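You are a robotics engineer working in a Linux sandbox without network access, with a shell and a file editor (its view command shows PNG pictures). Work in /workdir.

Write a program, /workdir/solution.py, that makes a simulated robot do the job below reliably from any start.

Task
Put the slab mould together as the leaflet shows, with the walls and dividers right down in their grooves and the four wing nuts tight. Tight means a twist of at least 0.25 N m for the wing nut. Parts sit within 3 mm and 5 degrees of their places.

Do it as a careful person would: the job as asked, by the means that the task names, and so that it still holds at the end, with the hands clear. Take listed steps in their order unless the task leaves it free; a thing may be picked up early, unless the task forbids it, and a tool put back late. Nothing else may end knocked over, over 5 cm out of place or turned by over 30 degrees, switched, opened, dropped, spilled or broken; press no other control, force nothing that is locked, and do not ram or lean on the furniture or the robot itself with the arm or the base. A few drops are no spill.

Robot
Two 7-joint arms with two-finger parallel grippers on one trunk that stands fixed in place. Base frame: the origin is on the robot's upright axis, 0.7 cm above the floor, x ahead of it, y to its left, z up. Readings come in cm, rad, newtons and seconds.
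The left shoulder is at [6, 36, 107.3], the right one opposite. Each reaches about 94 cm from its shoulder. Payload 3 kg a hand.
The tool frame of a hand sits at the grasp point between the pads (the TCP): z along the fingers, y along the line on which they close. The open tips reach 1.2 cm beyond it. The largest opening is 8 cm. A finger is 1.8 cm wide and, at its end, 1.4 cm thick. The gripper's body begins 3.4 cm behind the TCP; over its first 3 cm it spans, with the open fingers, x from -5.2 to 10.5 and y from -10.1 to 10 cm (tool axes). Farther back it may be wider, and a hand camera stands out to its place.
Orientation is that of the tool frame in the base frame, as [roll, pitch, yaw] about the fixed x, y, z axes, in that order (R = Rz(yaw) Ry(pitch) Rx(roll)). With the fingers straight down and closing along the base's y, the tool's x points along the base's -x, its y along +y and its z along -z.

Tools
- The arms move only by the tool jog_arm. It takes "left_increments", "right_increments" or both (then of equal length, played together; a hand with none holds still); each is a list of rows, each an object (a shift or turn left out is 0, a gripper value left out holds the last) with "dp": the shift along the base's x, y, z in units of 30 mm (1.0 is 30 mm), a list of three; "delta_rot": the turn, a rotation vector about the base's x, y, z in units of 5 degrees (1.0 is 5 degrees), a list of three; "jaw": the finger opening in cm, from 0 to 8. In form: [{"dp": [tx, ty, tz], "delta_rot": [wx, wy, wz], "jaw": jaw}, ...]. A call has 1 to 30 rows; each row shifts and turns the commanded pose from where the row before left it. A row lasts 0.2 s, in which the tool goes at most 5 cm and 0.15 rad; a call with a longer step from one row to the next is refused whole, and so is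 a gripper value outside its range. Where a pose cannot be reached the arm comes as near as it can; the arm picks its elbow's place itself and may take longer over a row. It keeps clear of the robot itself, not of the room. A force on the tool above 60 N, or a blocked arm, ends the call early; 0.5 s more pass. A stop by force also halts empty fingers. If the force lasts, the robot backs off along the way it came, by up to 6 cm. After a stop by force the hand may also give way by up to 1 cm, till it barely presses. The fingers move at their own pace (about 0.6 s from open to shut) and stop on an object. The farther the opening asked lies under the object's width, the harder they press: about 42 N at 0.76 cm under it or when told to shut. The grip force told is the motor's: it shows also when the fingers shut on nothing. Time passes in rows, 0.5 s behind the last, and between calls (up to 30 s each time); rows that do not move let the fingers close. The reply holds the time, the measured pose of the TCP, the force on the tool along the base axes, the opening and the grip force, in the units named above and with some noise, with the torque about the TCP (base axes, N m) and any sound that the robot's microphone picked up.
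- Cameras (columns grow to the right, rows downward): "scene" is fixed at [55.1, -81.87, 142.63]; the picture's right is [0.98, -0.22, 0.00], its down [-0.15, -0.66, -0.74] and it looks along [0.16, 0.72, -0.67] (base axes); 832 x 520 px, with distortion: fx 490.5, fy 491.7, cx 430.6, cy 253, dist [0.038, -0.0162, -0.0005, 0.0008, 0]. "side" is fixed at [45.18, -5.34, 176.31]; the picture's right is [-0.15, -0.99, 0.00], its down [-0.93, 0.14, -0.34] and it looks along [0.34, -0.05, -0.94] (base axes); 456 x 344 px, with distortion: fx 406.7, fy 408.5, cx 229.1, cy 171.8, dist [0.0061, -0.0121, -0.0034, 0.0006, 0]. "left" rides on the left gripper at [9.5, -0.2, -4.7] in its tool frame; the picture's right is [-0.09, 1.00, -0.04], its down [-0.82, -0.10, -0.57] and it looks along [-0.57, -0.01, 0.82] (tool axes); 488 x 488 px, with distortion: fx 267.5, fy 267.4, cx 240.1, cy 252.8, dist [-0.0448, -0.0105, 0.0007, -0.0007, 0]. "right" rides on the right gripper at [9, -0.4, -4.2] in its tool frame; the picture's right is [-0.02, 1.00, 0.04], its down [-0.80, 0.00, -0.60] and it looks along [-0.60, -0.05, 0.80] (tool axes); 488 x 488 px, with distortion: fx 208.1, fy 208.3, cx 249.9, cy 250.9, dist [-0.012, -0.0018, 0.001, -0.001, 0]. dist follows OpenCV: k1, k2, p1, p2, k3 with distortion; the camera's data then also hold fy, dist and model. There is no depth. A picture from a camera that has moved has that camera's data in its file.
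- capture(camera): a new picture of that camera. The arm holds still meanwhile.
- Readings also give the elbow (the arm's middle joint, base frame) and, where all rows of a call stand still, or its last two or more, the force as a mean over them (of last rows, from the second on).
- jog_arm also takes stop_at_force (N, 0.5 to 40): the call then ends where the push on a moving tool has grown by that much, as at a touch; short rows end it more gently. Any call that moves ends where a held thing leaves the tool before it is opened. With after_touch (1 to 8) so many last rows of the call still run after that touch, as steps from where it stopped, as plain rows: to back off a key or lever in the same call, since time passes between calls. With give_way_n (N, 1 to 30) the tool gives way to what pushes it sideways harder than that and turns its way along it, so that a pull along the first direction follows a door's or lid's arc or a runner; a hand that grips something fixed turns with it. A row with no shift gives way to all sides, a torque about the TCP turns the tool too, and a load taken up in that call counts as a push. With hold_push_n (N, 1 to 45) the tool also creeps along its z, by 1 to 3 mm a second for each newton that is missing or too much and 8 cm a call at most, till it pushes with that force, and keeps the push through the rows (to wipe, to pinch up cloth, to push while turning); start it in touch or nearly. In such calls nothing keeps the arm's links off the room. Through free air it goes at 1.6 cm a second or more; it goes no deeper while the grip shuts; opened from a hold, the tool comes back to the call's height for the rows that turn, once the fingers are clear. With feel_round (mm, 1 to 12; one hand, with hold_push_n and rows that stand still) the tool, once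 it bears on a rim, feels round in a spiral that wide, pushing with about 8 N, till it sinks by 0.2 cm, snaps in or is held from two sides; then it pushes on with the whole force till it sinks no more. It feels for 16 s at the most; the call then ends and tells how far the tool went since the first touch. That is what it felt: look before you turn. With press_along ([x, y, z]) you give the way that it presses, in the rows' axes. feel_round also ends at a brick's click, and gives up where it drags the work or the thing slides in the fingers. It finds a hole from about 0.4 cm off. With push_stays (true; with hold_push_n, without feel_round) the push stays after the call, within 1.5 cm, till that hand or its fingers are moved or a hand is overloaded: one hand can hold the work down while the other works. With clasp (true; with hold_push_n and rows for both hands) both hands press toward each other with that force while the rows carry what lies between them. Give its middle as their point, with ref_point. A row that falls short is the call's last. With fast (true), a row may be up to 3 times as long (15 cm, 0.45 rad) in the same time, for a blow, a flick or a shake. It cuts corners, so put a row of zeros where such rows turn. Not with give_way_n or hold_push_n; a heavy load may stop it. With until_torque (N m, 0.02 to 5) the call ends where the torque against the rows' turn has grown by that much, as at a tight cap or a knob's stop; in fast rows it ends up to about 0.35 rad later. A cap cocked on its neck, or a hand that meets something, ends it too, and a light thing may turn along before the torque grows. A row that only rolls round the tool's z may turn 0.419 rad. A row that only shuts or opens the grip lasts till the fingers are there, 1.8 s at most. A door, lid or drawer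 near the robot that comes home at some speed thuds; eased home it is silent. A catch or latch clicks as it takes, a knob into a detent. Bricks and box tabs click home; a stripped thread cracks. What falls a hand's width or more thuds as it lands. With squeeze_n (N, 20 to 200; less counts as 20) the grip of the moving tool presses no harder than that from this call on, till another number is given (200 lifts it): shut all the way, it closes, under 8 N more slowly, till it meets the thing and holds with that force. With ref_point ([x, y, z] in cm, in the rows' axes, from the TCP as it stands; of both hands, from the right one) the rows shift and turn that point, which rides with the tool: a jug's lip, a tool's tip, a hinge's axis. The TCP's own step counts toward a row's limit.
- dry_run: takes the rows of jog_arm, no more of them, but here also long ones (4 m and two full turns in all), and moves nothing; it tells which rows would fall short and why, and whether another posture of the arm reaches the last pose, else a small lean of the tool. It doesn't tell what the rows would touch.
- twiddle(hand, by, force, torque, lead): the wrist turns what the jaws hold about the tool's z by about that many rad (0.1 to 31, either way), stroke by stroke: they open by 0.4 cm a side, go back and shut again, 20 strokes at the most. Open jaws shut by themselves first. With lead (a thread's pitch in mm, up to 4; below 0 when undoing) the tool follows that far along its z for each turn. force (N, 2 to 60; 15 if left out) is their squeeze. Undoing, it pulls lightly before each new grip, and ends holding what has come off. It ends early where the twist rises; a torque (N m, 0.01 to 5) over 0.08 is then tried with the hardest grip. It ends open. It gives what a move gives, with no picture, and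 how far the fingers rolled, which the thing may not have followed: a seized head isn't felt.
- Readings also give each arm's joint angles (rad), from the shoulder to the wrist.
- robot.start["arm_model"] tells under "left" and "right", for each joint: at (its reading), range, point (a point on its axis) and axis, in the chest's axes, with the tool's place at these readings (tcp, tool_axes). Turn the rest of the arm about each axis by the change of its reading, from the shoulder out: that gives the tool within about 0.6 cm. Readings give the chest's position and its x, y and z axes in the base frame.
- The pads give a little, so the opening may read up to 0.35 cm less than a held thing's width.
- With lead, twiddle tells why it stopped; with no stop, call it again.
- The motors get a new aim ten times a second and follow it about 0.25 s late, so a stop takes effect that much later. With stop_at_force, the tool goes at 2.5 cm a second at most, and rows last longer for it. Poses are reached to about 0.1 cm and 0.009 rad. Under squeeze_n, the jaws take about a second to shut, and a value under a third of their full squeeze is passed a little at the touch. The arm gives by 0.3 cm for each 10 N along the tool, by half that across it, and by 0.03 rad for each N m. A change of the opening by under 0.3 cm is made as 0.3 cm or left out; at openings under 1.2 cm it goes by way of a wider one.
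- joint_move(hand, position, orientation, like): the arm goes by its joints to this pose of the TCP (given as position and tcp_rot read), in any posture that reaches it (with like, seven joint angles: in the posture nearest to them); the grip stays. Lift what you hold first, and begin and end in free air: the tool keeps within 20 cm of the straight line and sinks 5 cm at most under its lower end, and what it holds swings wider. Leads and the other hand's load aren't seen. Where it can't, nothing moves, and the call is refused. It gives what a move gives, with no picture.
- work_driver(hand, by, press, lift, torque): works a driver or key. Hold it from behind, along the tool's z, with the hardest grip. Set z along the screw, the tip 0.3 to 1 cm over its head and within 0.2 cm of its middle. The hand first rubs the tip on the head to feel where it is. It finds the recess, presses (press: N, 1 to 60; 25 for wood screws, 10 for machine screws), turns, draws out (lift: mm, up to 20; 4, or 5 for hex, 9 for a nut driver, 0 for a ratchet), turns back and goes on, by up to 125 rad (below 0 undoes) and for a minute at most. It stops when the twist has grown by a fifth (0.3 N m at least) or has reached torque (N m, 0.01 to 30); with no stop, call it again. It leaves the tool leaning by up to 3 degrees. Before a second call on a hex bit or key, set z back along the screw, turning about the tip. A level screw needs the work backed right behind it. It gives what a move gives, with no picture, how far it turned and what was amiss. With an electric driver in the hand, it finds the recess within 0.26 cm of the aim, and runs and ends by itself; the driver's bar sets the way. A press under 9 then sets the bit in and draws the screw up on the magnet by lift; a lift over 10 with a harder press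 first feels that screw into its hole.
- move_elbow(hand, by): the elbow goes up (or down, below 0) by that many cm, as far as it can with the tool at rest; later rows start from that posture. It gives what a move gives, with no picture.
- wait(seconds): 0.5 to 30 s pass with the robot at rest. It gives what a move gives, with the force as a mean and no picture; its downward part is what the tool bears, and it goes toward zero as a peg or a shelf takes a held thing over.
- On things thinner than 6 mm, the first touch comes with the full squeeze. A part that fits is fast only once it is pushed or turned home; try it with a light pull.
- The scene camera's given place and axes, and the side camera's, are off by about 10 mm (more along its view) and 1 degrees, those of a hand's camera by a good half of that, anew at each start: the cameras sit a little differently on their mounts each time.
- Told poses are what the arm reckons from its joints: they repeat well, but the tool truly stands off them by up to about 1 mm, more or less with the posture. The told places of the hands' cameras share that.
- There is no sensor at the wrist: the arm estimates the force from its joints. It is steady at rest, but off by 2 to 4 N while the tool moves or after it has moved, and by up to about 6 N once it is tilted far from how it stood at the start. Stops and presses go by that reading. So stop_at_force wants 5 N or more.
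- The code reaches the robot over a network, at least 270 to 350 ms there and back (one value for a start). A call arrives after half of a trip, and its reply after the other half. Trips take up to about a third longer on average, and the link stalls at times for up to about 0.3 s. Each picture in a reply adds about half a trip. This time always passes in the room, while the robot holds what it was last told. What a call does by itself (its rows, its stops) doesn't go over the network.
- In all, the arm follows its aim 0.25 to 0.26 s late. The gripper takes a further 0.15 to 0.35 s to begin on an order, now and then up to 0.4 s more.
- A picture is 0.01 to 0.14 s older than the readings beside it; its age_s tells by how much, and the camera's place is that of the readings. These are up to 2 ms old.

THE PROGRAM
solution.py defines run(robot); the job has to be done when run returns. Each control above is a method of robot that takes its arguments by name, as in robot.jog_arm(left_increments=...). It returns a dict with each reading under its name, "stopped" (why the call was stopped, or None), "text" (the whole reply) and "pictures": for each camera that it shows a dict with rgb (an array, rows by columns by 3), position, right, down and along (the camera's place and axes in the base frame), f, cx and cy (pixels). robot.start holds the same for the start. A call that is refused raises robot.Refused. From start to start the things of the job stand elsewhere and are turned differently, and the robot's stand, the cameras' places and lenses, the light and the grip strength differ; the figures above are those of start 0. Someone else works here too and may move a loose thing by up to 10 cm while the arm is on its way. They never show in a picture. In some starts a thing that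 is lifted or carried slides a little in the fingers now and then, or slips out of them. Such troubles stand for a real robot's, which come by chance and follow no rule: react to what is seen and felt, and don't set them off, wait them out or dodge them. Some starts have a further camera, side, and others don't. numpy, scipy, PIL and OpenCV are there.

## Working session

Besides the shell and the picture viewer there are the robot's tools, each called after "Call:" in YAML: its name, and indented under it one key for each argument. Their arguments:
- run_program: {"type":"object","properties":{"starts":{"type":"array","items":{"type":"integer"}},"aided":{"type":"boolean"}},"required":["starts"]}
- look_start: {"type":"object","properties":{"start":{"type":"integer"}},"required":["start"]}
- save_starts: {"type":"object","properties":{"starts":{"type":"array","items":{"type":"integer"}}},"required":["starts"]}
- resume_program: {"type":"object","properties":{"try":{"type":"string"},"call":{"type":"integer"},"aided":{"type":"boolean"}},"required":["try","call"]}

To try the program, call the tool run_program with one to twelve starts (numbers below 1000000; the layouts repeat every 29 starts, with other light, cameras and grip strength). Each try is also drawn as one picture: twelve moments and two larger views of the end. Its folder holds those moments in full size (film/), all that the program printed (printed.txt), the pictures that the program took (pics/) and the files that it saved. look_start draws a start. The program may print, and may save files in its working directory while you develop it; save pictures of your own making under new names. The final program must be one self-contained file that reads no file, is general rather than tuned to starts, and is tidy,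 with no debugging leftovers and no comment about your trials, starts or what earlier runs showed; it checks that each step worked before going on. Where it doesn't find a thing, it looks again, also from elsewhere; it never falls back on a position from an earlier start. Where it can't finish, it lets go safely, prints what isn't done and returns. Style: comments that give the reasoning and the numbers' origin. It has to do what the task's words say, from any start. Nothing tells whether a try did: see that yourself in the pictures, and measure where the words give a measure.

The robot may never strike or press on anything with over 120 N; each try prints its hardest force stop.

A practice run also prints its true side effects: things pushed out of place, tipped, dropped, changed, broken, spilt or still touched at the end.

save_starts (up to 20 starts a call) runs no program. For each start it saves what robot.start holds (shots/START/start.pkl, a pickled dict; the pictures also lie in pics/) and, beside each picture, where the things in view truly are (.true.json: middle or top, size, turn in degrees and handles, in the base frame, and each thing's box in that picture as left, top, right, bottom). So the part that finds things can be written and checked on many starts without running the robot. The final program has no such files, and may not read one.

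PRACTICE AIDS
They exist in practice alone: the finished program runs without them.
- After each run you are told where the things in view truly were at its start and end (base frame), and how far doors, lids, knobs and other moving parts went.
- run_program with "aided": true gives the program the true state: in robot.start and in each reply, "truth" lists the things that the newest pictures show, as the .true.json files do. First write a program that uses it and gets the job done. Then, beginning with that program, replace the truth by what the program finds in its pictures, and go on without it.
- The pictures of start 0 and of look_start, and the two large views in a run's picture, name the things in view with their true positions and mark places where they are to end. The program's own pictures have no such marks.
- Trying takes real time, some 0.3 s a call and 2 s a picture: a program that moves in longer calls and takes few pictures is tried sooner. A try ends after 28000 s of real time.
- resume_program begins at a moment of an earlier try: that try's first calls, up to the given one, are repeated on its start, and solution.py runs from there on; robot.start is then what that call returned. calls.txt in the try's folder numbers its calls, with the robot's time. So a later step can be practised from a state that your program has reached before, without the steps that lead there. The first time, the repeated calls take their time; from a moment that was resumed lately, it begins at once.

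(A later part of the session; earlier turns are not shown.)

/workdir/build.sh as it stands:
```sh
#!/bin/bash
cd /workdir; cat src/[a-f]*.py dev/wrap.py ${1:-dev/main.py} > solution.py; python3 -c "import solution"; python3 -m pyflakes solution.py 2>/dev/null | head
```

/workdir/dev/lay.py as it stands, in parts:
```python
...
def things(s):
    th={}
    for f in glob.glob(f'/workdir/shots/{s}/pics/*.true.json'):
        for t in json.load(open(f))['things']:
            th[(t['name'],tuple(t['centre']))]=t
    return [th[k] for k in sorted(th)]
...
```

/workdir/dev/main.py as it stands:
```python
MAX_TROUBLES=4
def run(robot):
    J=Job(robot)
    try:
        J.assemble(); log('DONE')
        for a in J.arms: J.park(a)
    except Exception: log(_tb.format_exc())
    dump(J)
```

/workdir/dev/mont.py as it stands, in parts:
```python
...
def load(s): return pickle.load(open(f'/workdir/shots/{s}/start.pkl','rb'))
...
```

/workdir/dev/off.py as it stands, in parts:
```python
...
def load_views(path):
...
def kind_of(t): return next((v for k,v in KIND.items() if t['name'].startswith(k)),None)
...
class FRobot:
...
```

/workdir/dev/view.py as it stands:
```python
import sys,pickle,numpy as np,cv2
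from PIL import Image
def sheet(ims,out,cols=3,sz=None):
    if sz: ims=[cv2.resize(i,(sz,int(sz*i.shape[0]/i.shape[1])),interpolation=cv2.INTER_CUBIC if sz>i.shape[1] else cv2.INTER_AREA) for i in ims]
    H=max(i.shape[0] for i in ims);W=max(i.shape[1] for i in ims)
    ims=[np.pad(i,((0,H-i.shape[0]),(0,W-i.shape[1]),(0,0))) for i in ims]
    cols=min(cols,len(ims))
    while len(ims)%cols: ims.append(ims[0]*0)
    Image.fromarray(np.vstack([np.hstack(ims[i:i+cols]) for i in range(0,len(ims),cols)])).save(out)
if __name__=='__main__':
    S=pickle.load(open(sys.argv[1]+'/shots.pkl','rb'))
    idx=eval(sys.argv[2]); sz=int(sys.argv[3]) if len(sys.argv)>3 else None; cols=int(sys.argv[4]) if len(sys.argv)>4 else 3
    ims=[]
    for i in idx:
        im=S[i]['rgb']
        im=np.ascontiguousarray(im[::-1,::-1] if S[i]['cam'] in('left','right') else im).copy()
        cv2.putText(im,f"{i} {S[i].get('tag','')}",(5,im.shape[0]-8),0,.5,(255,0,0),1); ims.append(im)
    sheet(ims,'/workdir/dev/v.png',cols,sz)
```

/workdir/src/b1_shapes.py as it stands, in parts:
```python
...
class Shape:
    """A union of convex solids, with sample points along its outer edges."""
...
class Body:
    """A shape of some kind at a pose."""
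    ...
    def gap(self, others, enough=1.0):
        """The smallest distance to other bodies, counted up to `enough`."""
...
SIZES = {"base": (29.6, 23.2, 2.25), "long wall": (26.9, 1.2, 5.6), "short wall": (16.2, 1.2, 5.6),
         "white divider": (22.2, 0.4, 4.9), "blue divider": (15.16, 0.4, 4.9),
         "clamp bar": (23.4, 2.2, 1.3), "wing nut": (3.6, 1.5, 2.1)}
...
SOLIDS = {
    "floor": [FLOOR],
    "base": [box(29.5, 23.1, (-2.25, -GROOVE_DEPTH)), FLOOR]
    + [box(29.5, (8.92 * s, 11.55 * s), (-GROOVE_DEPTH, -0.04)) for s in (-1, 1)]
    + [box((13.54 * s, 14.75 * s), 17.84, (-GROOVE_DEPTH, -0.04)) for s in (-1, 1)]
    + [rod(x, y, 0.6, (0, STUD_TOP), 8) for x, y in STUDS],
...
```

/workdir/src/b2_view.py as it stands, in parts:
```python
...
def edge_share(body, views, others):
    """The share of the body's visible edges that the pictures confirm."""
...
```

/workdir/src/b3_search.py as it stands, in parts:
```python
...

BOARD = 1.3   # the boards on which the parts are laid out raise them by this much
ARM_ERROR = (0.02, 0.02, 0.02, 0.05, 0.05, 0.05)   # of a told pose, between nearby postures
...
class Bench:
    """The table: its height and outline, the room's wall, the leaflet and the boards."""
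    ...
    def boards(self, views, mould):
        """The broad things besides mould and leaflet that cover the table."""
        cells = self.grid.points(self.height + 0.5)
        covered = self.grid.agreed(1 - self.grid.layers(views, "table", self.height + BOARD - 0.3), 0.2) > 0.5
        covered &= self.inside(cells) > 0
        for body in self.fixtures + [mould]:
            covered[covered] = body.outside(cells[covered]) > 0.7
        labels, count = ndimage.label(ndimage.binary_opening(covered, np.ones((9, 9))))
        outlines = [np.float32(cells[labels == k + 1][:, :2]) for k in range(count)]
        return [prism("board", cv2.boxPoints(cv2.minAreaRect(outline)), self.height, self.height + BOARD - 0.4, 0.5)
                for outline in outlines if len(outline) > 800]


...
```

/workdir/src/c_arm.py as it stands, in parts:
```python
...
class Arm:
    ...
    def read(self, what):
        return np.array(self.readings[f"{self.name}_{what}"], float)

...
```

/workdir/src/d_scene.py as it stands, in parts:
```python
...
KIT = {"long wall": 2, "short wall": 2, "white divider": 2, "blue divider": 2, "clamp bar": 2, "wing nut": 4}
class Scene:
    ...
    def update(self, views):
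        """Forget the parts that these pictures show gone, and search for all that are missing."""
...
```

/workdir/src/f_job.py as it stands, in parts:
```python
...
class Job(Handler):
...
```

```bash
cd /workdir && cat src/f_job.py
```

```text
# --------------------------------------------------------------------------
# The assembly
# --------------------------------------------------------------------------

# The leaflet's steps in order. Each part's place in the mould as (x, y, z, yaw),
# with the walls' grooves facing inward, and how far it slides down into it.
WALL_TOP = 5.6 - GROOVE_DEPTH
BAR_TOP = WALL_TOP + 1.3
STEPS = (("long wall", [(0, -8.25, WALL_TOP - 2.8, 0), (0, 8.25, WALL_TOP - 2.8, 180)], GROOVE_DEPTH),
         ("short wall", [(11.25, 0, WALL_TOP - 2.8, 90), (-11.25, 0, WALL_TOP - 2.8, -90)], 5.6),
         ("white divider", [(0, y, 2.45, 0) for y in (-2.617, 2.617)], WALL_TOP),
         ("blue divider", [(x, 0, 2.45, 90) for x in (-3.617, 3.617)], WALL_TOP),
         ("clamp bar", [(x, 0, WALL_TOP + 0.65, 90) for x in (-11.25, 11.25)], STUD_TOP - WALL_TOP),
         ("wing nut", [(x, y, BAR_TOP + 1.05, 0) for x, y in STUDS], STUD_TOP - BAR_TOP))
PITCH = 0.1          # of an M6 thread
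TIGHT = 0.45         # N m: the 0.25 asked for, with a margin for the arm's estimate of it
HALF_TURN = pose(rotation=turn(180 * Z))


class Job(Handler):

    def slots(self, kind):
        """The places for this kind of part that are still empty, in the mould's frame."""
        places = next(places for name, places, _ in STEPS if name == kind)
        slots = [pose(np.multiply(place[:3], self.shapes[kind].scale), turn(place[3] * Z)) for place in places]
        return [slot for slot in slots if all(apart(slot, b.pose)[0] > 0.1 for b in self.placed)]

    def travel_in(self, kind):
        return next(depth for name, _, depth in STEPS if name == kind) * self.shapes[kind].scale

    # ---- Bringing the base within reach

    def overreach(self, base):
        """By how much the hardest of the empty places lies beyond easy reach."""
        worst = -np.inf
        for kind, arms, slot in self.duties:
            place, beyond = base @ slot, []
            for arm in arms:
                way = (place[:3, 3] - arm.shoulder)[:2]
                # Gripping a long part off its middle, or leaning along it, gains about 6.
                gain = 0 if kind == "wing nut" else 6 * abs(unit(way) @ place[:2, 0])
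                beyond.append(np.linalg.norm(way) - gain - (arm.upper + arm.fore + arm.offset - 3))
            worst = max(worst, min(beyond))
        return worst

    def plan_pull(self):
        """Where to slide the base, and the parts that lie in its way."""
        self.duties = [(kind, self.arms if kind == "wing nut" else
                        {self.nearest_arm(b.centre) for b in self.loose if b.kind == kind} or self.arms, slot)
                       for kind in KIT for slot in self.slots(kind)]
        start, shape = self.mould.pose, self.shapes["base"]
        rim = shape.points[shape.points[:, 2] < shape.low[2] + 0.01][::2] + 0.4 * Z

        def outline_gap(body, path):
            """Distance, seen from above, from the moving base to a body."""
            points = np.concatenate([apply(inverse(p), body.points) for p in path])
            return (abs(points[:, :2]) - shape.high[:2]).max(1).min()

        options = []
        for back, aside, spin in itertools.product(range(-2, 21), range(-12, 13, 2), range(-20, 21, 5)):
            goal = pose(start[:3, 3] + (-back, aside, 0), turn(spin * Z) @ start[:3, :3])
            # It may jut over the table's edge only so far that pressing a wall in can't tip it.
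            jut = -self.bench.inside(apply(goal, np.array([11.25 * X, -11.25 * X, 8.25 * Y, -8.25 * Y]) * shape.scale)).min()
            if jut < 2.5:
                beyond = self.overreach(goal)
                options.append((max(0, beyond + 1) + 4 * max(0, beyond - 0.8) + 0.5 * max(0, jut + 2)
                                + 0.03 * np.hypot(back, aside) + 0.02 * abs(spin), goal))
        best = (np.inf, start, [])
        for cost, goal in sorted(options, key=lambda o: o[0]):
            if cost >= best[0]:
                break
            path = [between(start, goal, share) for share in np.linspace(0.2, 1, 5)]
            for body in self.boards + [b for b in self.fixtures if b.kind == "leaflet"]:
                cost += 3 * max(0, min(0.7, outline_gap(body, [start])) - outline_gap(body, path))
            blocking = [b for b in self.loose if outline_gap(b, path) < min(0.5, outline_gap(b, [start]) - 0.1)]
            cost += sum({"wing nut": 1.0, "clamp bar": 2.5}.get(b.kind, 8.0) for b in blocking)
            if cost < best[0]:
                best = (cost, goal, blocking)
        log('pull',start[:2,3],'->',best[1][:2,3],'spin',apart(start,best[1])[1],'cost',best[0],'beyond',self.overreach(best[1]),'inside',self.bench.inside(best[1][:3,3]),[b.kind for b in best[2]]) #D
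        return best[1:]

    def pull_base(self):
        """Slide the base nearer by its two front studs, one in each hand. Returns
        whether it is now as well placed as it can be."""
        goal, blocking = self.plan_pull()
        if apart(self.mould.pose, goal)[0] < 2.5 and self.overreach(self.mould.pose) < max(0.5, self.overreach(goal) + 0.5):
            return True
        if blocking:
            self.move_aside(blocking[0], [self.mould.at(between(self.mould.pose, goal, share)) for share in (0.5, 1)])
            return False
        left, right = self.arms
        start = self.mould.pose
        self.locate_mould(self.look_at(right, [(self.mould.centre, yaw, 55, 27) for yaw in (0, 70)]))
        if apart(start, self.mould.pose)[0] > 1:
            return False
        start = self.mould.pose
        studs = apply(start, np.array([(x, y, STUD_TOP) for x, y in STUDS]) * self.shapes["base"].scale)
        studs = sorted(sorted(studs, key=lambda s: s[0])[:2], key=lambda s: -s[1])
        yaw = heading(studs[1] - studs[0])
        holds = {left: hand_pose(studs[0] - 2.6 * Z, yaw), right: hand_pose(studs[1] - 2.6 * Z, yaw + 180)}
        for arm in (right, left):
            self.travel(arm, shifted(holds[arm], 6 * Z), 2.5)
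        for arm in self.arms:
            if arm.lower(6, 0.5) > 0.3:
                raise Trouble("the fingers met something above a stud")
        for arm in self.arms:
            arm.grip(0.0)
        if all(0.25 < arm.opening < 0.9 for arm in self.arms):
            motions = [between(start, goal, k / 25) @ inverse(start) for k in range(1, 26)]
            rows = {arm.name + "_increments": arm.rows([motion @ arm.aim for motion in motions]) for arm in self.arms}
            # It slides with under 10 N; much more means that it has run into something.
            left.readings.update(self.robot.jog_arm(**rows, stop_at_force=20))
            log('pulled',left.readings['stopped'],[a.read('ft_force') for a in self.arms]) #D
            ends = [arm.pose[:3, 3] for arm in self.arms]
            spin = turn((heading(ends[1] - ends[0]) - yaw) * Z)
            self.mould.pose = pose((np.mean(ends, 0) - spin @ np.mean(studs, 0)) * (1, 1, 0), spin) @ start
        for arm in self.arms:
            arm.aim = arm.pose
            arm.grip(2.5)
        for arm in self.arms:
            arm.lift(6)
        self.park(right)
        self.locate_mould(self.look_at(left, [(self.mould.centre, yaw, 55, 27) for yaw in (-90, -20)]))
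        return apart(self.mould.pose, goal)[0] < 1.5

    # ---- Walls, dividers and bars

    def vantages(self, arm, goal):
        """The two poses from which the other hand best measures the load going to its goal."""
        watcher, depth = arm.other, self.travel_in(arm.load.kind)
        part = arm.load.at(shifted(goal, (depth + 0.5) * Z))
        tools = [shifted(goal, rise * Z) @ inverse(arm.load.pose) for rise in (depth + 0.5, 0, depth + 4)]
        options = []
        for yaw, dip in itertools.product(range(0, 360, 20), (22, 36, 50)):
            for distance in (23, 26, 29, 33, 38):
                tool = watcher.watching(part.centre - 1.5 * Z, yaw, dip, distance)
                if (watcher.reaches(tool, 1.5) and all(watcher.room(tool, t) > 4 for t in tools)
                        and self.clearance(watcher, tool, 8) >= 2):
                    points, _, _, gradients = watcher.imagine(tool, tools[0]).edges(part, self.things())
                    levers = leverage(part.pose, points, gradients)
                    options.append((tool, levers.T @ levers))
                    break
        if len(options) < 2:
            raise Trouble("the other hand finds no place to watch from")
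        # What counts is the doubt at the part's ends, where a degree is about 0.2 cm.
        weights = np.array([2, 1, 0.5, 0.05, 0.1, 0.2]) ** 2
        pair = min(itertools.combinations(options, 2), key=lambda pair: (1 + apart(pair[0][0], pair[1][0])[1] / 90)
                   * (np.diag(np.linalg.inv(pair[0][1] + pair[1][1] + np.eye(6))) @ weights)
                   + (apart(pair[0][0], pair[1][0])[1] > 62))
        log('vantages',len(options),[pp(t) for t,_ in pair]) #D
        return [tool for tool, _ in pair]

    def watch(self, watcher, vantages):
        views = []
        for tool in sorted(vantages, key=lambda t: apart(t, watcher.pose)[0]):
            if apart(tool, watcher.pose)[0] > 0.5:
                self.travel(watcher, tool, 8)
            views.append(watcher.look())
        return views

    def measure(self, part, views, spread):
        """Fit a part and the mould in the same pictures, so that the camera's own error cancels."""
        self.locate_mould(views, [part])
        hunt(part, views, self.things(), spread)
        refine({part: (0.3, 0.15, 0.3, 0.7, 2, 0.5), self.mould: (0.2, 0.2, 0.05, 0, 0, 0.5)},
               views, self.loose, trim=ARM_ERROR, reaches=(3, 2, 2))
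        log('   part edges',edge_share(part, views, self.things())) #D
        return edge_share(part, views, self.things()) > 0.35

    def measure_load(self, arm, views):
        """Where the held part is now; it may have slid or turned between the pads."""
        part = arm.load.at(arm.pose @ arm.load.pose)
        _b=part.pose #D
        if not self.measure(part, views, (0.5, 0.08, 0.4, 0.3, 4, 0.3)):
            raise Trouble(f"can't make out the {part.kind} in the hand")
        _d=inverse(_b)@part.pose; log('   in hand',_d[:3,3],rotvec_of(_d[:3,:3]),'views',[v.index for v in views]); NOTES.setdefault('fits',[]).append(([(v.index,v.trim) for v in views],part.kind,part.pose,self.mould.pose,[(b.kind,b.pose) for b in self.placed])) #D
        return part

    def insert(self, arm, slot):
        """Line the load up over its slot under the other hand's eye, and slide it home."""
        kind, depth = arm.load.kind, self.travel_in(arm.load.kind)
        self.carry(arm, shifted(self.mould.pose @ slot, (depth + 2.5) * Z))
        vantages = self.vantages(arm, self.mould.pose @ slot)
        # If it jams though it looked lined up, try a little to each side.
        for nudge in ((0, 0), (0, 0), (0.1, 0), (-0.1, 0), (0, 0.1), (0, -0.1)):
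            for _ in range(4):
                part = self.measure_load(arm, self.watch(arm.other, vantages))
                arm.load.pose = inverse(arm.pose) @ part.pose
                above = self.mould.pose @ slot @ pose((*nudge, depth + 0.5))
                error = abs(part.corners - part.at(above).corners).max()
                _d=inverse(above)@part.pose; log('  hover error',_d[:3,3],rotvec_of(_d[:3,:3])) #D
                if error > 3:
                    self.carry(arm, above)
                if error > 0.04:
                    arm.settle(above @ inverse(arm.load.pose))
                if error < 0.15:
                    break
            if self.slide_home(arm, slot):
                break
            self.check_load(arm)
            arm.lift((above @ inverse(arm.load.pose))[2, 3] + 1.0 - arm.aim[2, 3])
        else:
            raise Trouble(f"the {kind} does not go in")
        part = self.release(arm)
        seen = self.measure(part, self.watch(arm.other, vantages), (0.1, 0.1, 0.2, 1, 1, 0.3))
        _d=inverse(self.mould.pose@slot)@part.pose; log('  SEATED',kind,_d[:3,3],rotvec_of(_d[:3,:3])) #D
        if not seen or abs(part.corners - part.at(self.mould.pose @ slot).corners).max() > 0.25:
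            self.loose += [part] * int(seen)
            raise Trouble(f"the {kind} is not in its place")
        self.add_to_mould(kind, slot)

    def slide_home(self, arm, slot):
        """Lower the lined-up load; returns whether it went right down.

        A part that catches at one end swivels between the pads under less force than
        the arm can feel, so the other hand checks it just after entry and at the end.
        """
        depth = self.travel_in(arm.load.kind)
        for height in ([depth - 0.9] if depth > 1.5 else []) + [0.0]:
            way = (inverse(self.mould.pose @ slot) @ arm.aim @ arm.load.pose)[2, 3] - height
            left = arm.lower(way + 0.4 * (height == 0), 0.25, 9.0)
            self.check_load(arm)
            part = self.measure_load(arm, [arm.other.look()])
            ends = apply(inverse(self.mould.pose @ slot) @ part.pose, np.outer((-0.5, 0.5), part.shape.size * X))[:, 2]
            log('  down to',height,'left',left,'ends',ends,arm.read('ft_force')) #D
            if ends.max() > height + (0.4 if height else 0.17):
                return False
        return True

    def fit_slab(self, kind):
        """Put in one more wall, divider or bar."""
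        turns = [pose()] if "wall" in kind else [pose(), HALF_TURN]
        slots = [slot @ half for slot in self.slots(kind) for half in turns]

        def plans(parts):
            """Each part's best plan for each place, costed with what that leaves to its twin."""
            table = {(part, k): self.plan(part, self.arms, [(0, self.mould.pose @ slot) for slot in slots[k:k + len(turns)]])
                     for part in parts for k in range(0, len(slots), len(turns))}
            log('plans',[(k,p and round(p.cost,1)) for (_,k),p in table.items()]) #D
            return [plan._replace(cost=plan.cost + 0.7 * min([twin.cost if twin else 30 for (other, j), twin in table.items()
                                                              if other is not part and j != k], default=0))
                    for (part, k), plan in table.items() if plan]

        parts = self.loose_parts(kind)
        plan = min(plans(parts), key=lambda p: p.cost, default=None)
        part = plan.part if plan else parts[0]
        self.inspect(plan.arm if plan else self.nearest_arm(part.centre), part)
        if part not in self.loose:
            return
        plan = min((p for p in plans(self.loose_parts(kind)) if p.part is part), key=lambda p: p.cost, default=None)
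        if plan is None:
            self.move_aside(part)
            return
        slot = min(slots, key=lambda s: sum(apart(self.mould.pose @ s, plan.goal)))
        self.pick(plan)
        self.insert(plan.arm, slot)

    def loose_parts(self, kind):
        if self.missing() and not any(b.kind == kind for b in self.loose):
            self.search_table()
        parts = [b for b in self.loose if b.kind == kind]
        if not parts:
            raise Trouble(f"no {kind} is to be seen")
        return parts

    # ---- Wing nuts

    def stroke_start(self, arm, at):
        """The hand over a point, wound up so that a half turn ends as far past mid-roll."""
        return hand_pose(at, heading(at - arm.shoulder) + arm.roll_range.mean() + 90)

    def spin(self, arm, angle, drop=0.0, **options):
        """Turn about the upright; clockwise, which tightens, for an angle above 0."""
        count = int(abs(angle) / 23) + 1   # a row that only rolls may turn 24 degrees
        return arm.follow([pose(arm.aim[:3, 3] - drop * k / count * Z, turn(-angle * k / count * Z) @ arm.aim[:3, :3])
                           for k in range(1, count + 1)], **options)

    def start_nut(self, arm, slot):
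        """Set the held nut on its stud and turn it till the thread holds it."""
        top = slot @ pose(self.travel_in("wing nut") * Z)

        def over_stud(rise):
            """The tool's pose with the nut's foot this far above the stud's tip."""
            centre = (self.mould.pose @ top)[:3, 3] + rise * Z
            tool = self.stroke_start(arm, centre)
            return shifted(tool, centre - apply(tool, arm.load.centre))

        # Seen from three sides in the very posture of the job, the arm's errors cancel.
        self.travel(arm, over_stud(2.5) @ HALF_TURN)
        views = []
        for angle in (0, -90, -90):
            if angle:
                self.spin(arm, angle)
            views.append(arm.look())
            views[-1].hands.append(arm.load.at(arm.pose @ arm.load.pose))
        self.check_load(arm)
        self.locate_mould(views)
        for feel in (0, 3, 5):
            arm.settle(over_stud(0.5))
            z0 = arm.pose[2, 3] - 0.5 #D
            arm.lower(1.2, 0.15, 5.0)
            log('  on stud',arm.pose[2,3]-z0,arm.read('ft_force')) #D
            if feel:
                arm.send([{}] * 2, hold_push_n=8, feel_round=feel)
                arm.aim = arm.pose
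                log('  felt',arm.pose[:3,3]-over_stud(0)[:3,3],arm.readings['text'][:400]) #D
            self.spin(arm, 180, hold_push_n=6)
            arm.aim = arm.pose
            log('  turned',arm.pose[2,3]-z0,arm.read('ft_force'),arm.read('wrist_torque'),arm.opening) #D
            # A nut whose thread has taken holds against a light pull.
            height = arm.pose[2, 3]
            arm.slide(shifted(arm.aim, 0.6 * Z), 0.1, stop_at_force=7)
            log('  pulled',arm.pose[2,3]-height,arm.read('ft_force'),arm.opening) #D
            self.check_load(arm)
            if arm.pose[2, 3] - height < 0.25:
                return
            arm.lift(0.5)
            self.spin(arm, -180)
        raise Trouble("the nut does not take the thread")

    def run_down(self, arm):
        """Turn the started nut by half turns till it is tight."""
        for _ in range(30):
            # The wings, 3.6 across, have to pass between the open fingers.
            arm.grip(4.6)
            self.spin(arm, -180)
            arm.grip(0.0)
            before = arm.read("wrist_torque")[2] #D
            _w=arm.opening #D
            stopped = self.spin(arm, 180, PITCH / 2, until_torque=TIGHT)
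            log('  stroke',_,pp(arm.pose),'%.2f'%arm.pose[2,3],_w,arm.opening,arm.read('ft_force'),before,arm.read('wrist_torque')) #D
            if stopped:
                arm.force(); log('  rest',arm.read('wrist_torque')) #D
                return
        raise Trouble("the nut does not get tight")

    def fit_nut(self):
        """Take one nut a step further: stand it up, pass it across, or screw it on."""
        def by_hub(grasp):
            return grasp[2, 2] < -0.999 and abs(grasp[0, 0]) > 0.95

        def on_studs(slots):
            return [(0, self.mould.pose @ slot @ pose(1.2 * Z, turn(yaw * Z))) for slot in slots for yaw in (0, 90, 180, 270)]

        def plan_for(nut):
            if nut.pose[2, 2] < 0.9:
                return None
            # Where no arm reaches both the nut and a stud, it changes hands on a clamp bar.
            bars = [(20, self.mould.pose @ b.pose @ pose((x, 0, (b.shape.size[2] + nut.shape.size[2]) / 2), turn(yaw * Z)))
                    for b in self.placed if b.kind == "clamp bar" for x in (-4, 0, 4) for yaw in (0, 180)]
            bars = [(cost + sum(strain(arm, hand_pose(goal[:3, 3] + 4 * X)) for arm in self.arms), goal) for cost, goal in bars]
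            return self.plan(nut, self.arms, on_studs(self.slots("wing nut")) + bars, by_hub)

        nuts = self.loose_parts("wing nut")
        plan = min(filter(None, map(plan_for, nuts)), key=lambda p: p.cost, default=None)
        if plan is None:
            self.move_aside(nuts[0])
            return
        self.inspect(plan.arm, plan.part)
        plan = plan_for(plan.part) if plan.part in self.loose else None
        if plan is None:
            return
        arm = plan.arm
        slot = min(self.slots("wing nut"), key=lambda s: apart(self.mould.pose @ s, plan.goal)[0])
        self.pick(plan)
        if apart(self.mould.pose @ slot, plan.goal)[0] > 3:
            self.set_down(arm, plan.goal)
            return
        self.park(arm.other)
        self.start_nut(arm, slot)
        self.run_down(arm)
        nut = self.release(arm)
        self.add_to_mould("wing nut", pose(slot[:3, 3], turn(heading((inverse(self.mould.pose) @ nut.pose)[:3, 0]) * Z)))

    # ---- The whole job

    def recover(self):
        """After trouble: put down what is still held and rise clear."""
        for arm in self.arms:
            arm.aim = arm.pose
            if arm.load and arm.opening < max(0.12, arm.load_width - 0.5):
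                arm.load = None
            if arm.load:
                self.park(arm.other)
                self.set_down(arm, arm.load_origin)

    def persist(self, step, done, tries):
        """Repeat a step till it is done, recovering from trouble on the way."""
        for _ in range(tries):
            try:
                self.recover()
                if step() or done():
                    return
            except (Trouble, self.robot.Refused) as trouble:
                print("Trying again:", trouble)
                log('TROUBLE',trouble); self.troubles=getattr(self,'troubles',0)+1 #D
                if self.troubles>MAX_TROUBLES: raise RuntimeError('too many troubles') #D
        raise Trouble("gave up after repeated tries")

    def assemble(self):
        self.persist(self.survey, lambda: True, 3)
        NOTES['survey']=snap(self) #D
        self.persist(self.pull_base, lambda: False, 10)
        for kind, places, _ in STEPS:
            step = self.fit_nut if kind == "wing nut" else functools.partial(self.fit_slab, kind)
            self.persist(step, lambda: not self.slots(kind), 7 * len(places))
```

View /workdir/start0/pics/000_scene.png

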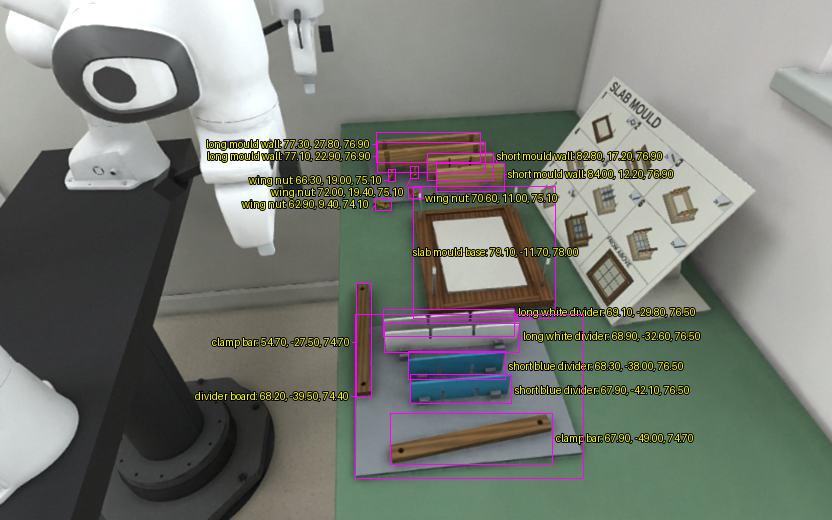

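```bash
cd /workdir && cat > /tmp/t2.py <<'E'
exec(open('/workdir/dev/off.py').read())
cal=pickle.load(open('/tmp/cal.pkl','rb')); _log=log
s=0
V,arms=load_views(f'runs/010_start{s}')
for h in arms: arms[h].mount,T,sc,arms[h].white=cal[s,h]
J=Job(FRobot(s)); J.shapes={k:Shape(SOLIDS[k],sc,.25 if k=='wing nut' else .5) for k in SIZES}; J.mould=Body('base',J.shapes['base'],T)
vs=[v for v in V if v.tag=='survey']
J.bench=Bench(V,J.mould); J.fixtures=J.bench.fixtures; J.boards=J.bench.boards(vs,J.mould)
_cs=colour_share
def colour_share(body,views,others,unseen=0.):
    r=_cs(body,views,others,unseen); print('   cand',body.kind,body.centre,'edges %.2f colour %.2f'%(edge_share(body,views,others),r),[(o.kind,round(float(body.gap([o])),2)) for o in others if body.gap([o])<.3]); return r
J.update(vs)
E
OMP_NUM_THREADS=1 python3 /tmp/t2.py | head -50
```

```text
update []
   cand long wall [77.088 22.837 76.805] edges 0.90 colour 1.00 [('board', -0.21)]
   cand long wall [77.272 27.743 76.809] edges 0.89 colour 1.00 [('board', -0.21)]
   cand long wall [74.467 27.848 76.811] edges 0.60 colour 0.33 [('board', -0.21)]
   cand long wall [89.253 11.957 76.781] edges 0.42 colour 0.00 [('board', -0.24)]
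   cand long wall [87.761 12.014 76.782] edges 0.33 colour 0.00 [('board', -0.24)]
  found long wall None
   cand long wall [77.088 22.837 76.805] edges 0.90 colour 1.00 [('board', -0.21)]
   cand long wall [77.272 27.743 76.809] edges 0.89 colour 1.00 [('board', -0.21)]
   cand long wall [74.467 27.848 76.811] edges 0.60 colour 0.33 [('board', -0.21)]
   cand long wall [89.253 11.957 76.781] edges 0.42 colour 0.00 [('board', -0.24)]
   cand long wall [87.761 12.014 76.782] edges 0.33 colour 0.00 [('board', -0.24)]
  found long wall None
   cand short wall [84.006 12.159 76.779] edges 0.69 colour 0.98 [('board', -0.24)]
   cand short wall [82.766 17.224 76.792] edges 0.85 colour 1.00 [('board', -0.23)]
   cand short wall [74.647 22.931 76.81 ] edges 0.53 colour 1.00 [('board', -0.21)]
   cand short wall [82.315 22.637 76.797] edges 0.53 colour 0.97 [('board', -0.22)]
   cand short wall [79.701 27.65  76.804] edges 0.55 colour 1.00 [('board', -0.21)]
  found short wall None
   cand short wall [84.006 12.159 76.779] edges 0.69 colour 0.98 [('board', -0.24)]
   cand short wall [82.766 17.224 76.792] edges 0.85 colour 1.00 [('board', -0.23)]
   cand short wall [74.647 22.931 76.81 ] edges 0.53 colour 1.00 [('board', -0.21)]
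   cand short wall [82.315 22.637 76.797] edges 0.53 colour 0.97 [('board', -0.22)]
   cand short wall [79.701 27.65  76.804] edges 0.55 colour 1.00 [('board', -0.21)]
  found short wall None
   cand white divider [ 69.147 -29.77   76.524] edges 0.86 colour 0.90 [('board', -0.15)]
   cand white divider [ 68.933 -32.592  76.527] edges 0.84 colour 0.92 [('board', -0.15)]
  found white divider (array([ 68.93, -32.59,  76.53]), 173, array([0., 0., 1.]))
   cand white divider [ 69.147 -29.77   76.524] edges 0.87 colour 0.90 [('board', -0.15)]
   cand white divider [ 61.617 -29.032  76.524] edges 0.55 colour 0.27 [('board', -0.15)]
   cand white divider [97.251 -2.984 76.492] edges 0.26 colour 0.16 [('leaflet', -0.09)]
   cand white divider [ 96.173 -14.65   75.182] edges 0.25 colour 0.54 [('table', -0.19)]
   cand white divider [ 71.004 -32.833  76.524] edges 0.04 colour 0.38 [('board', -0.15), ('white divider', -0.01)]
   cand white divider [96.868 -0.397 76.558] edges 0.16 colour 0.52 [('leaflet', -0.52)]
   cand white divider [ 96.959 -14.708  76.818] edges 0.22 colour 0.29 [('leaflet', -0.06)]
   cand white divider [97.26  -3.001 76.509] edges 0.28 colour 0.17 [('leaflet', -0.04)]
   cand white divider [96.241 -1.511 75.065] edges 0.22 colour 0.64 [('table', -0.31)]
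   cand white divider [ 97.105 -12.324  76.677] edges 0.21 colour 0.38 [('leaflet', 0.14)]
  found white divider None
   cand blue divider [ 68.328 -37.959  76.539] edges 0.88 colour 1.00 [('board', -0.14)]
  found blue divider (array([ 68.33, -37.96,  76.54]), 174, array([0., 0., 1.]))
   cand blue divider [ 67.95  -42.073  76.523] edges 0.94 colour 1.00 [('board', -0.15)]
   cand blue divider [ 71.931 -38.303  76.547] edges 0.03 colour 0.00 [('board', -0.13), ('blue divider', -0.01)]
   cand blue divider [ 70.504 -42.321  76.524] edges 0.54 colour 0.31 [('board', -0.15)]
   cand blue divider [ 68.366 -37.961  76.543] edges 0.00 colour 0.00 [('board', -0.13), ('blue divider', -0.02)]
   cand blue divider [ 72.977 -42.569  76.524] edges 0.59 colour 0.00 [('board', -0.15)]
  found blue divider None
   cand clamp bar [ 54.781 -27.587  74.694] edges 0.82 colour 0.97 [('board', -0.22)]
   cand clamp bar [ 67.902 -49.081  74.687] edges 0.96 colour 0.98 [('board', -0.22)]
   cand clamp bar [87.318 12.479 75.555] edges 0.38 colour 0.04 []
```

```bash
cd /workdir && cat dev/lay.py | head -20; cat > /tmp/t3.py <<'E'
exec(open('/workdir/dev/off.py').read())
cal=pickle.load(open('/tmp/cal.pkl','rb'))
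print(things(0))
for s in list(range(35))+[58,59,60,1000,5001]:
    T=things(s)
    b=[t for t in T if kind_of(t)=='base'][0]
    print(s,b)
    break
E
OMP_NUM_THREADS=1 python3 /tmp/t3.py | head -c 3000
```

```text
import json,glob,numpy as np,cv2,pickle
from PIL import Image
def things(s):
    th={}
    for f in glob.glob(f'/workdir/shots/{s}/pics/*.true.json'):
        for t in json.load(open(f))['things']:
            th[(t['name'],tuple(t['centre']))]=t
    return [th[k] for k in sorted(th)]
if __name__=='__main__':
    col={'slab':(120,60,20),'long m':(220,160,60),'short m':(220,160,60),'long w':(0,0,0),'short b':(0,100,255),'clamp':(160,80,40),'wing':(255,0,0),'div':(180,180,180),'wall':(180,180,180)}
    S=sorted(int(x.split('/')[-1]) for x in glob.glob('/workdir/shots/*'))
    ims=[]
    k=3.2
    for s in S:
        im=np.full((190,380,3),255,np.uint8)
        T=things(s)
        for t in T:
            c=[v for n,v in col.items() if t['name'].startswith(n)]
            c=c[0] if c else (0,200,0)
            if t['name']=='wing nut' and t['tilt']==0: c=(0,160,0)
[{'name': 'clamp bar', 'centre': [54.7, -27.5, 74.7], 'size': [23.0, 2.2, 1.3], 'yaw': -95.0, 'tilt': 0, 'foot_top_z': [74.1, 75.4], 'box': [-75, 213, 47, 236]}, {'name': 'clamp bar', 'centre': [67.9, -49.0, 74.7], 'size': [23.0, 2.2, 1.3], 'yaw': -180.0, 'tilt': 0, 'foot_top_z': [74.1, 75.4], 'box': [-74, 309, -36, 343]}, {'name': 'divider board', 'centre': [68.2, -39.5, 74.4], 'size': [25.5, 31.4, 2.2], 'yaw': -96.0, 'tilt': 0, 'foot_top_z': [73.3, 75.5], 'box': [-74, 211, 61, 353]}, {'name': 'long mould wall', 'centre': [77.1, 22.9, 76.9], 'size': [26.4, 1.2, 5.5], 'yaw': 178.0, 'tilt': 0, 'foot_top_z': [74.1, 79.6], 'box': [302, 239, 334, 369]}, {'name': 'long mould wall', 'centre': [77.3, 27.8, 76.9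], 'size': [26.4, 1.2, 5.5], 'yaw': 178.0, 'tilt': 0, 'foot_top_z': [74.1, 79.6], 'box': [325, 237, 369, 366]}, {'name': 'long white divider', 'centre': [68.9, -32.6, 76.5], 'size': [21.8, 0.4, 4.8], 'yaw': 173.0, 'tilt': 0, 'foot_top_z': [74.1, 78.9], 'box': [-60, 244, 16, 357]}, {'name': 'long white divider', 'centre': [69.1, -29.8, 76.5], 'size': [21.8, 0.4, 4.8], 'yaw': 174.0, 'tilt': 0, 'foot_top_z': [74.1, 78.9], 'box': [-45, 244, 39, 357]}, {'name': 'short blue divider', 'centre': [67.9, -42.1, 76.5], 'size': [14.9, 0.4, 4.8], 'yaw': 174.0, 'tilt': 0, 'foot_top_z': [74.1, 78.9], 'box': [-75, 263, -35, 344]}, {'name': 'short blue divider', 'centre': [68.3, -38.0, 76.5], 'size': [14.9, 0.4, 4.8], 'yaw': 174.0, 'tilt': 0, 'foot_top_z': [74.1, 78.9], 'box': [-75, 266, -13, 344]}, {'name': 'short mould wall', 'centre': [82.8, 17.2, 76.9], 'size': [15.9, 1.2, 5.5], 'yaw': 178.0, 'tilt': 0, 'foot_top_z': [74.1, 79.6], 'box': [277, 294, 291, 372]}, {'name': 'short mould wall', 'centre': [84.0, 12.2, 76.9], 'size': [15.9, 1.2, 5.5], 'yaw': -2.0, 'tilt': 0, 'foot_top_z': [74.1, 79.6], 'box': [250, 303, 261, 378]}, {'name': 'slab mould base', 'centre': [79.1, -11.7, 78.0], 'size': [29.0, 22.8, 9.3], 'yaw': -95.0, 'tilt': 0, 'foot_top_z': [73.3, 82.6], 'box': [16, 274, 209, 400]}, {'name': 'wing nut', 'centre': [62.9, 9.4, 74.1], 'size': [3.5, 1.5, 2.1], 'yaw': 157.0, 'tilt': 90, 'foot_top_z': [72.8, 75.3], 'box': [219, 234, 237, 250]}, {'name': 'wing nut', 'centre': [66.3, 19.0, 75.1], 'size': [3.5, 1.5, 2.1], 'yaw': -111.0, 'tilt': 0, 'foot_top_z': [74.1, 76.2], 'box': [281, 250, 304, 264]}, {'name': 'wing nut', 'centre': [70.6, 11.0, 75.1], 'size': [3.5, 1.5, 2.1], 'yaw': 134.0, 'tilt': 0, 'foot_top_z': [74.1, 76.2], 'box': [235, 277, 251, 295]}, {'name': 'wing nut', 'centre':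 [72.0, 19.4, 75.1], 'size': [3.5, 1.5, 2.1], 'yaw': -122.0, 'tilt': 0, 'foot_top_z': [74.1, 76.2], 'box': [284, 278, 304, 292]}]
0 {'name': 'slab mould base', 'centre': [79.1, -11.7, 78.0], 'size': [29.0, 22.8, 9.3], 'yaw': -95.0, 'tilt': 0, 'foot_top_z': [73.3, 82.6], 'box': [16, 274, 209, 400]}
```

```bash
cd /workdir && cat > /tmp/t3.py <<'E'
exec(open('/workdir/dev/off.py').read())
for s in list(range(35))+[58,59,60,1000,5001]:
    T=things(s)
    b=[t for t in T if kind_of(t)=='base'][0]; z=b['foot_top_z'][0]
    print(s,z,[(k[:7],[round(t['foot_top_z'][0]-z,1) for t in T if kind_of(t)==k and t['tilt']<45]) for k in KIT], [round(t['foot_top_z'][1]-z,1) for t in T if 'board' in t['name']])
E
OMP_NUM_THREADS=1 python3 /tmp/t3.py | tr -d "'" | cut -c1-200 | head -14
```

```text
0 73.3 [(long wa, [0.8, 0.8]), (short w, [0.8, 0.8]), (white d, [0.8, 0.8]), (blue di, [0.8, 0.8]), (clamp b, [0.8, 0.8]), (wing nu, [0.8, 0.8, 0.8])] [2.2]
1 74.7 [(long wa, [0.8, 0.8]), (short w, [0.8, 0.8]), (white d, [0.8, 0.8]), (blue di, [0.8, 0.8]), (clamp b, [0.8, 0.8]), (wing nu, [0.8, 0.8, 0.8])] [2.1]
2 74.9 [(long wa, [0.8, 0.8]), (short w, [0.8, 0.8]), (white d, [0.8, 0.8]), (blue di, [0.8, 0.8]), (clamp b, [0.8, 0.8]), (wing nu, [0.8, 0.8, 0.8])] [2.1]
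3 73.5 [(long wa, [0.8, 0.8]), (short w, [0.8, 0.8]), (white d, [0.8, 0.8]), (blue di, [0.8, 0.8]), (clamp b, [0.8, 0.8]), (wing nu, [0.8, 0.8])] [2.2]
4 74.9 [(long wa, [0.7, 0.7]), (short w, [0.7, 0.7]), (white d, [0.7, 0.7]), (blue di, [0.7, 0.7]), (clamp b, [0.7, 0.7]), (wing nu, [0.7])] [2.1]
5 73.2 [(long wa, [0.7, 0.7]), (short w, [0.7, 0.7]), (white d, [0.7, 0.7]), (blue di, [0.7, 0.7]), (clamp b, [0.7, 0.7]), (wing nu, [0.7])] [2.0]
6 73.3 [(long wa, [0.8, 0.8]), (short w, [0.8, 0.8]), (white d, [0.8, 0.8]), (blue di, [0.8, 0.8]), (clamp b, [0.8, 0.8]), (wing nu, [0.8])] [2.1]
7 74.1 [(long wa, [0.8, 0.8]), (short w, [0.8, 0.8]), (white d, [0.8, 0.8]), (blue di, [0.8, 0.8]), (clamp b, [0.8, 0.8]), (wing nu, [0.8, 0.8])] [2.3]
8 73.8 [(long wa, [0.8, 0.8]), (short w, [0.8, 0.8]), (white d, [0.8, 0.8]), (blue di, [0.8, 0.8]), (clamp b, [0.8, 0.8]), (wing nu, [0.8, 0.8])] [2.1]
9 75.0 [(long wa, [0.7, 0.7]), (short w, [0.7, 0.7]), (white d, [0.8, 0.8]), (blue di, [0.8, 0.8]), (clamp b, [0.8, 0.8]), (wing nu, [0.8])] [2.1]
10 73.2 [(long wa, [0.8, 0.8]), (short w, [0.8, 0.8]), (white d, [0.8, 0.8]), (blue di, [0.8, 0.8]), (clamp b, [0.8, 0.8]), (wing nu, [0.8, 0.8])] [2.2]
11 75.0 [(long wa, [0.7, 0.7]), (short w, [0.7, 0.7]), (white d, [0.7, 0.7]), (blue di, [0.7, 0.7]), (clamp b, [0.7, 0.7]), (wing nu, [0.7, 0.7])] [2.1]
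12 73.8 [(long wa, [0.7, 0.7]), (short w, [0.7, 0.7]), (white d, [0.7, 0.7]), (blue di, [0.7, 0.7]), (clamp b, [0.7, 0.7]), (wing nu, [0.7, 0.7])] [2.0]
13 74.1 [(long wa, [0.7, 0.7]), (short w, [0.7, 0.7]), (white d, [0.7, 0.7]), (blue di, [0.7, 0.7]), (clamp b, [0.7, 0.7]), (wing nu, [0.7, 0.7])] [2.1]
```

```bash
cd /workdir && sed -i 's/^BOARD = 1.3  /BOARD = 0.78  /; s/self.height + BOARD - 0.3), 0.2)/self.height + BOARD), 0.2)/' src/b3_search.py && sed -i 's/self.height, self.height + BOARD - 0.4, 0.5)/self.height - 1, self.height + BOARD - 0.4, 0.5)/' src/b3_search.py && (OMP_NUM_THREADS=1 python3 /tmp/t.py 0,1,3,4,6,7 > /tmp/o1 2>&1 & OMP_NUM_THREADS=1 python3 /tmp/t.py 10,12,13,14,16,25 > /tmp/o2 2>&1; wait; cat /tmp/o1 /tmp/o2) && ./build.sh
```

```text
== 0 [] 2 pull [ 79.119 -11.763] -> [64.119 -7.763] spin 0.00 cost 2.98 beyond -0.99 inside 12.31 ['clamp bar']
   long wa [[3.3, 1.7, 3.3, 1.7], [3.3]]   short w [[2.5, 6.2, 3.0, 3.0], [3.0]]   white d [[4.2, 4.2, 2.7, 2.7], [3.2]]   blue di [[1.7, 1.7, 1.7, 1.7], [1.7]]   clamp b [[1.7, 1.7, 1.7, 1.7], [1.7]] 15.1s
== 1 [] 2 pull [ 73.898 -12.897] -> [64.898 -2.897] spin 0.00 cost 0.40 beyond -1.10 inside 12.75 []
   long wa [[1.7, 1.7, 1.7, 1.7], [1.7]]   short w [[3.3, 1.7, 6.4, 2.2], [6.4]]   white d [[1.7, 1.7, 1.7, 1.7], [1.7]]   blue di [[2.7, 2.7, 2.7, 2.7], [1.7]]   clamp b [[4.0, 4.0, 4.0, 4.0], [1.7]] 8.5s
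== 3 [] 2 pull [77.831 -3.883] -> [65.831 -5.883] spin 10.00 cost 0.63 beyond -0.95 inside 12.42 []
   long wa [[2.7, 1.7, 2.7, 1.7], [2.7]]   short w [[None, 3.7, 4.0, 2.2], [None]]   white d [[1.7, 1.7, 1.7, 1.7], [1.7]]   blue di [[1.7, 1.7, 1.7, 1.7], [1.7]]   clamp b [[9.1, 9.1, 3.9, 3.9], [3.9]] 7.5s
== 4 [] 2 pull [80.409  2.008] -> [66.409 -1.992] spin 10.00 cost 1.15 beyond -0.64 inside 12.21 []
   long wa [[1.7, 1.7, 1.7, 1.7], [1.7]]   short w [[2.7, 3.9, 3.5, None], [None]]   white d [[1.7, 1.7, 2.7, 2.7], [2.7]]   blue di [[None, None, None, None]]   clamp b [[16.7, 16.7, 16.7, 16.7], [15.7]] 40.4s
== 6 [] 2 pull [77.084 -1.549] -> [65.084 -3.549] spin 0.00 cost 0.36 beyond -1.70 inside 10.60 []
   long wa [[1.7, 1.7, 1.7, 1.7], [1.7]]   short w [[1.7, 2.9, 1.7, 2.9], [2.9]]   white d [[2.7, 2.7, 3.7, 3.7], [3.7]]   blue di [[1.7, 1.7, 1.7, 1.7], [1.7]]   clamp b [[3.5, 3.5, 1.7, 1.7], [3.5]] 10.1s
== 7 [] 2 pull [80.889 -4.682] -> [64.889 -2.682] spin 0.00 cost 1.48 beyond -1.48 inside 12.90 ['wing nut']
   long wa [[2.4, 1.7, 2.4, 1.7], [2.4]]   short w [[2.0, 2.0, 2.6, 2.6], [2.6]]   white d [[3.7, 3.7, 3.7, 3.7], [3.7]]   blue di [[1.7, 1.7, 1.7, 1.7], [1.7]]   clamp b [[2.2, 2.2, 1.7, 1.7], [1.7]] 16.1s
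== 10 [] 2 pull [81.632 12.95 ] -> [65.632  6.95 ] spin 5.00 cost 2.65 beyond -0.99 inside 6.85 []
   long wa [[1.7, 1.7, 3.7, 3.7], [3.7]]   short w [[2.5, 2.5, 2.5, 2.5], [2.5]]   white d [[2.9, 2.9, 5.9, 5.7], [5.7]]   blue di [[7.8, 7.8, 7.8, 7.8], [2.5]]   clamp b [[3.9, 4.1, 2.7, 4.0], [4.1]] 21.4s
== 12 [] 2 pull [75.296 -1.333] -> [65.296  0.667] spin 0.00 cost 0.31 beyond -1.28 inside 14.53 []
   long wa [[1.7, 1.7, 1.7, 1.7], [1.7]]   short w [[14.1, 14.1, 13.8, 13.8], [1.7]]   white d [[2.9, 2.9, 2.7, 2.7], [2.9]]   blue di [[1.7, 1.7, 1.7, 1.7], [1.7]]   clamp b [[1.7, 1.8, 1.7, 1.8], [1.8]] 24.7s
== 13 [] 2 pull [76.892  4.637] -> [64.892 -3.363] spin 0.00 cost 1.58 beyond -1.10 inside 9.77 []
   long wa [[1.7, 1.7, 1.7, 1.7], [1.7]]   short w [[None, None, None, None]]   white d [[3.7, 3.7, 3.7, 3.7], [2.7]]   blue di [[1.7, 1.7, 1.7, 1.7], [1.7]]   clamp b [[10.0, 10.1, 10.0, 10.1], [1.8]] 26.8s
== 14 [] 2 pull [75.7    5.132] -> [65.7    3.132] spin 5.00 cost 0.41 beyond -1.12 inside 11.25 []
   long wa [[1.7, 1.7, 1.7, 1.7], [1.7]]   short w [[1.7, 1.7, 1.7, 1.7], [1.7]]   white d [[3.0, 3.0, 1.7, 1.7], [3.0]]   blue di [[7.0, 7.0, 5.5, 5.5], [1.7]]   clamp b [[1.7, 1.7, 1.7, 1.7], [1.7]] 18.4s
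== 16 [] 2 pull [72.997 -9.1  ] -> [61.997 -7.1  ] spin 0.00 cost 0.34 beyond -1.50 inside 10.36 []
   long wa [[2.3, 1.7, 2.3, 1.7], [2.3]]   short w [[2.7, 2.7, 2.3, 2.3], [2.7]]   white d [[1.7, 1.7, 1.7, 1.7], [1.7]]   blue di [[6.2, 6.2, 6.2, 6.2], [1.7]]   clamp b [[1.7, 1.7, 1.7, 1.7], [1.7]] 16.7s
== 25 [] 2 pull [81.564  0.035] -> [65.564 -3.965] spin 20.00 cost 2.92 beyond -0.89 inside 9.33 []
   long wa [[12.3, 12.3, 11.5, 11.5], [2.0]]   short w [[1.7, None, 2.2, None], [None]]   white d [[1.7, 1.7, 3.7, 3.7], [3.7]]   blue di [[5.6, 5.6, 5.6, 5.6], [1.7]]   clamp b [[2.6, 1.7, 2.6, 1.7], [2.6]] 37.6s
```

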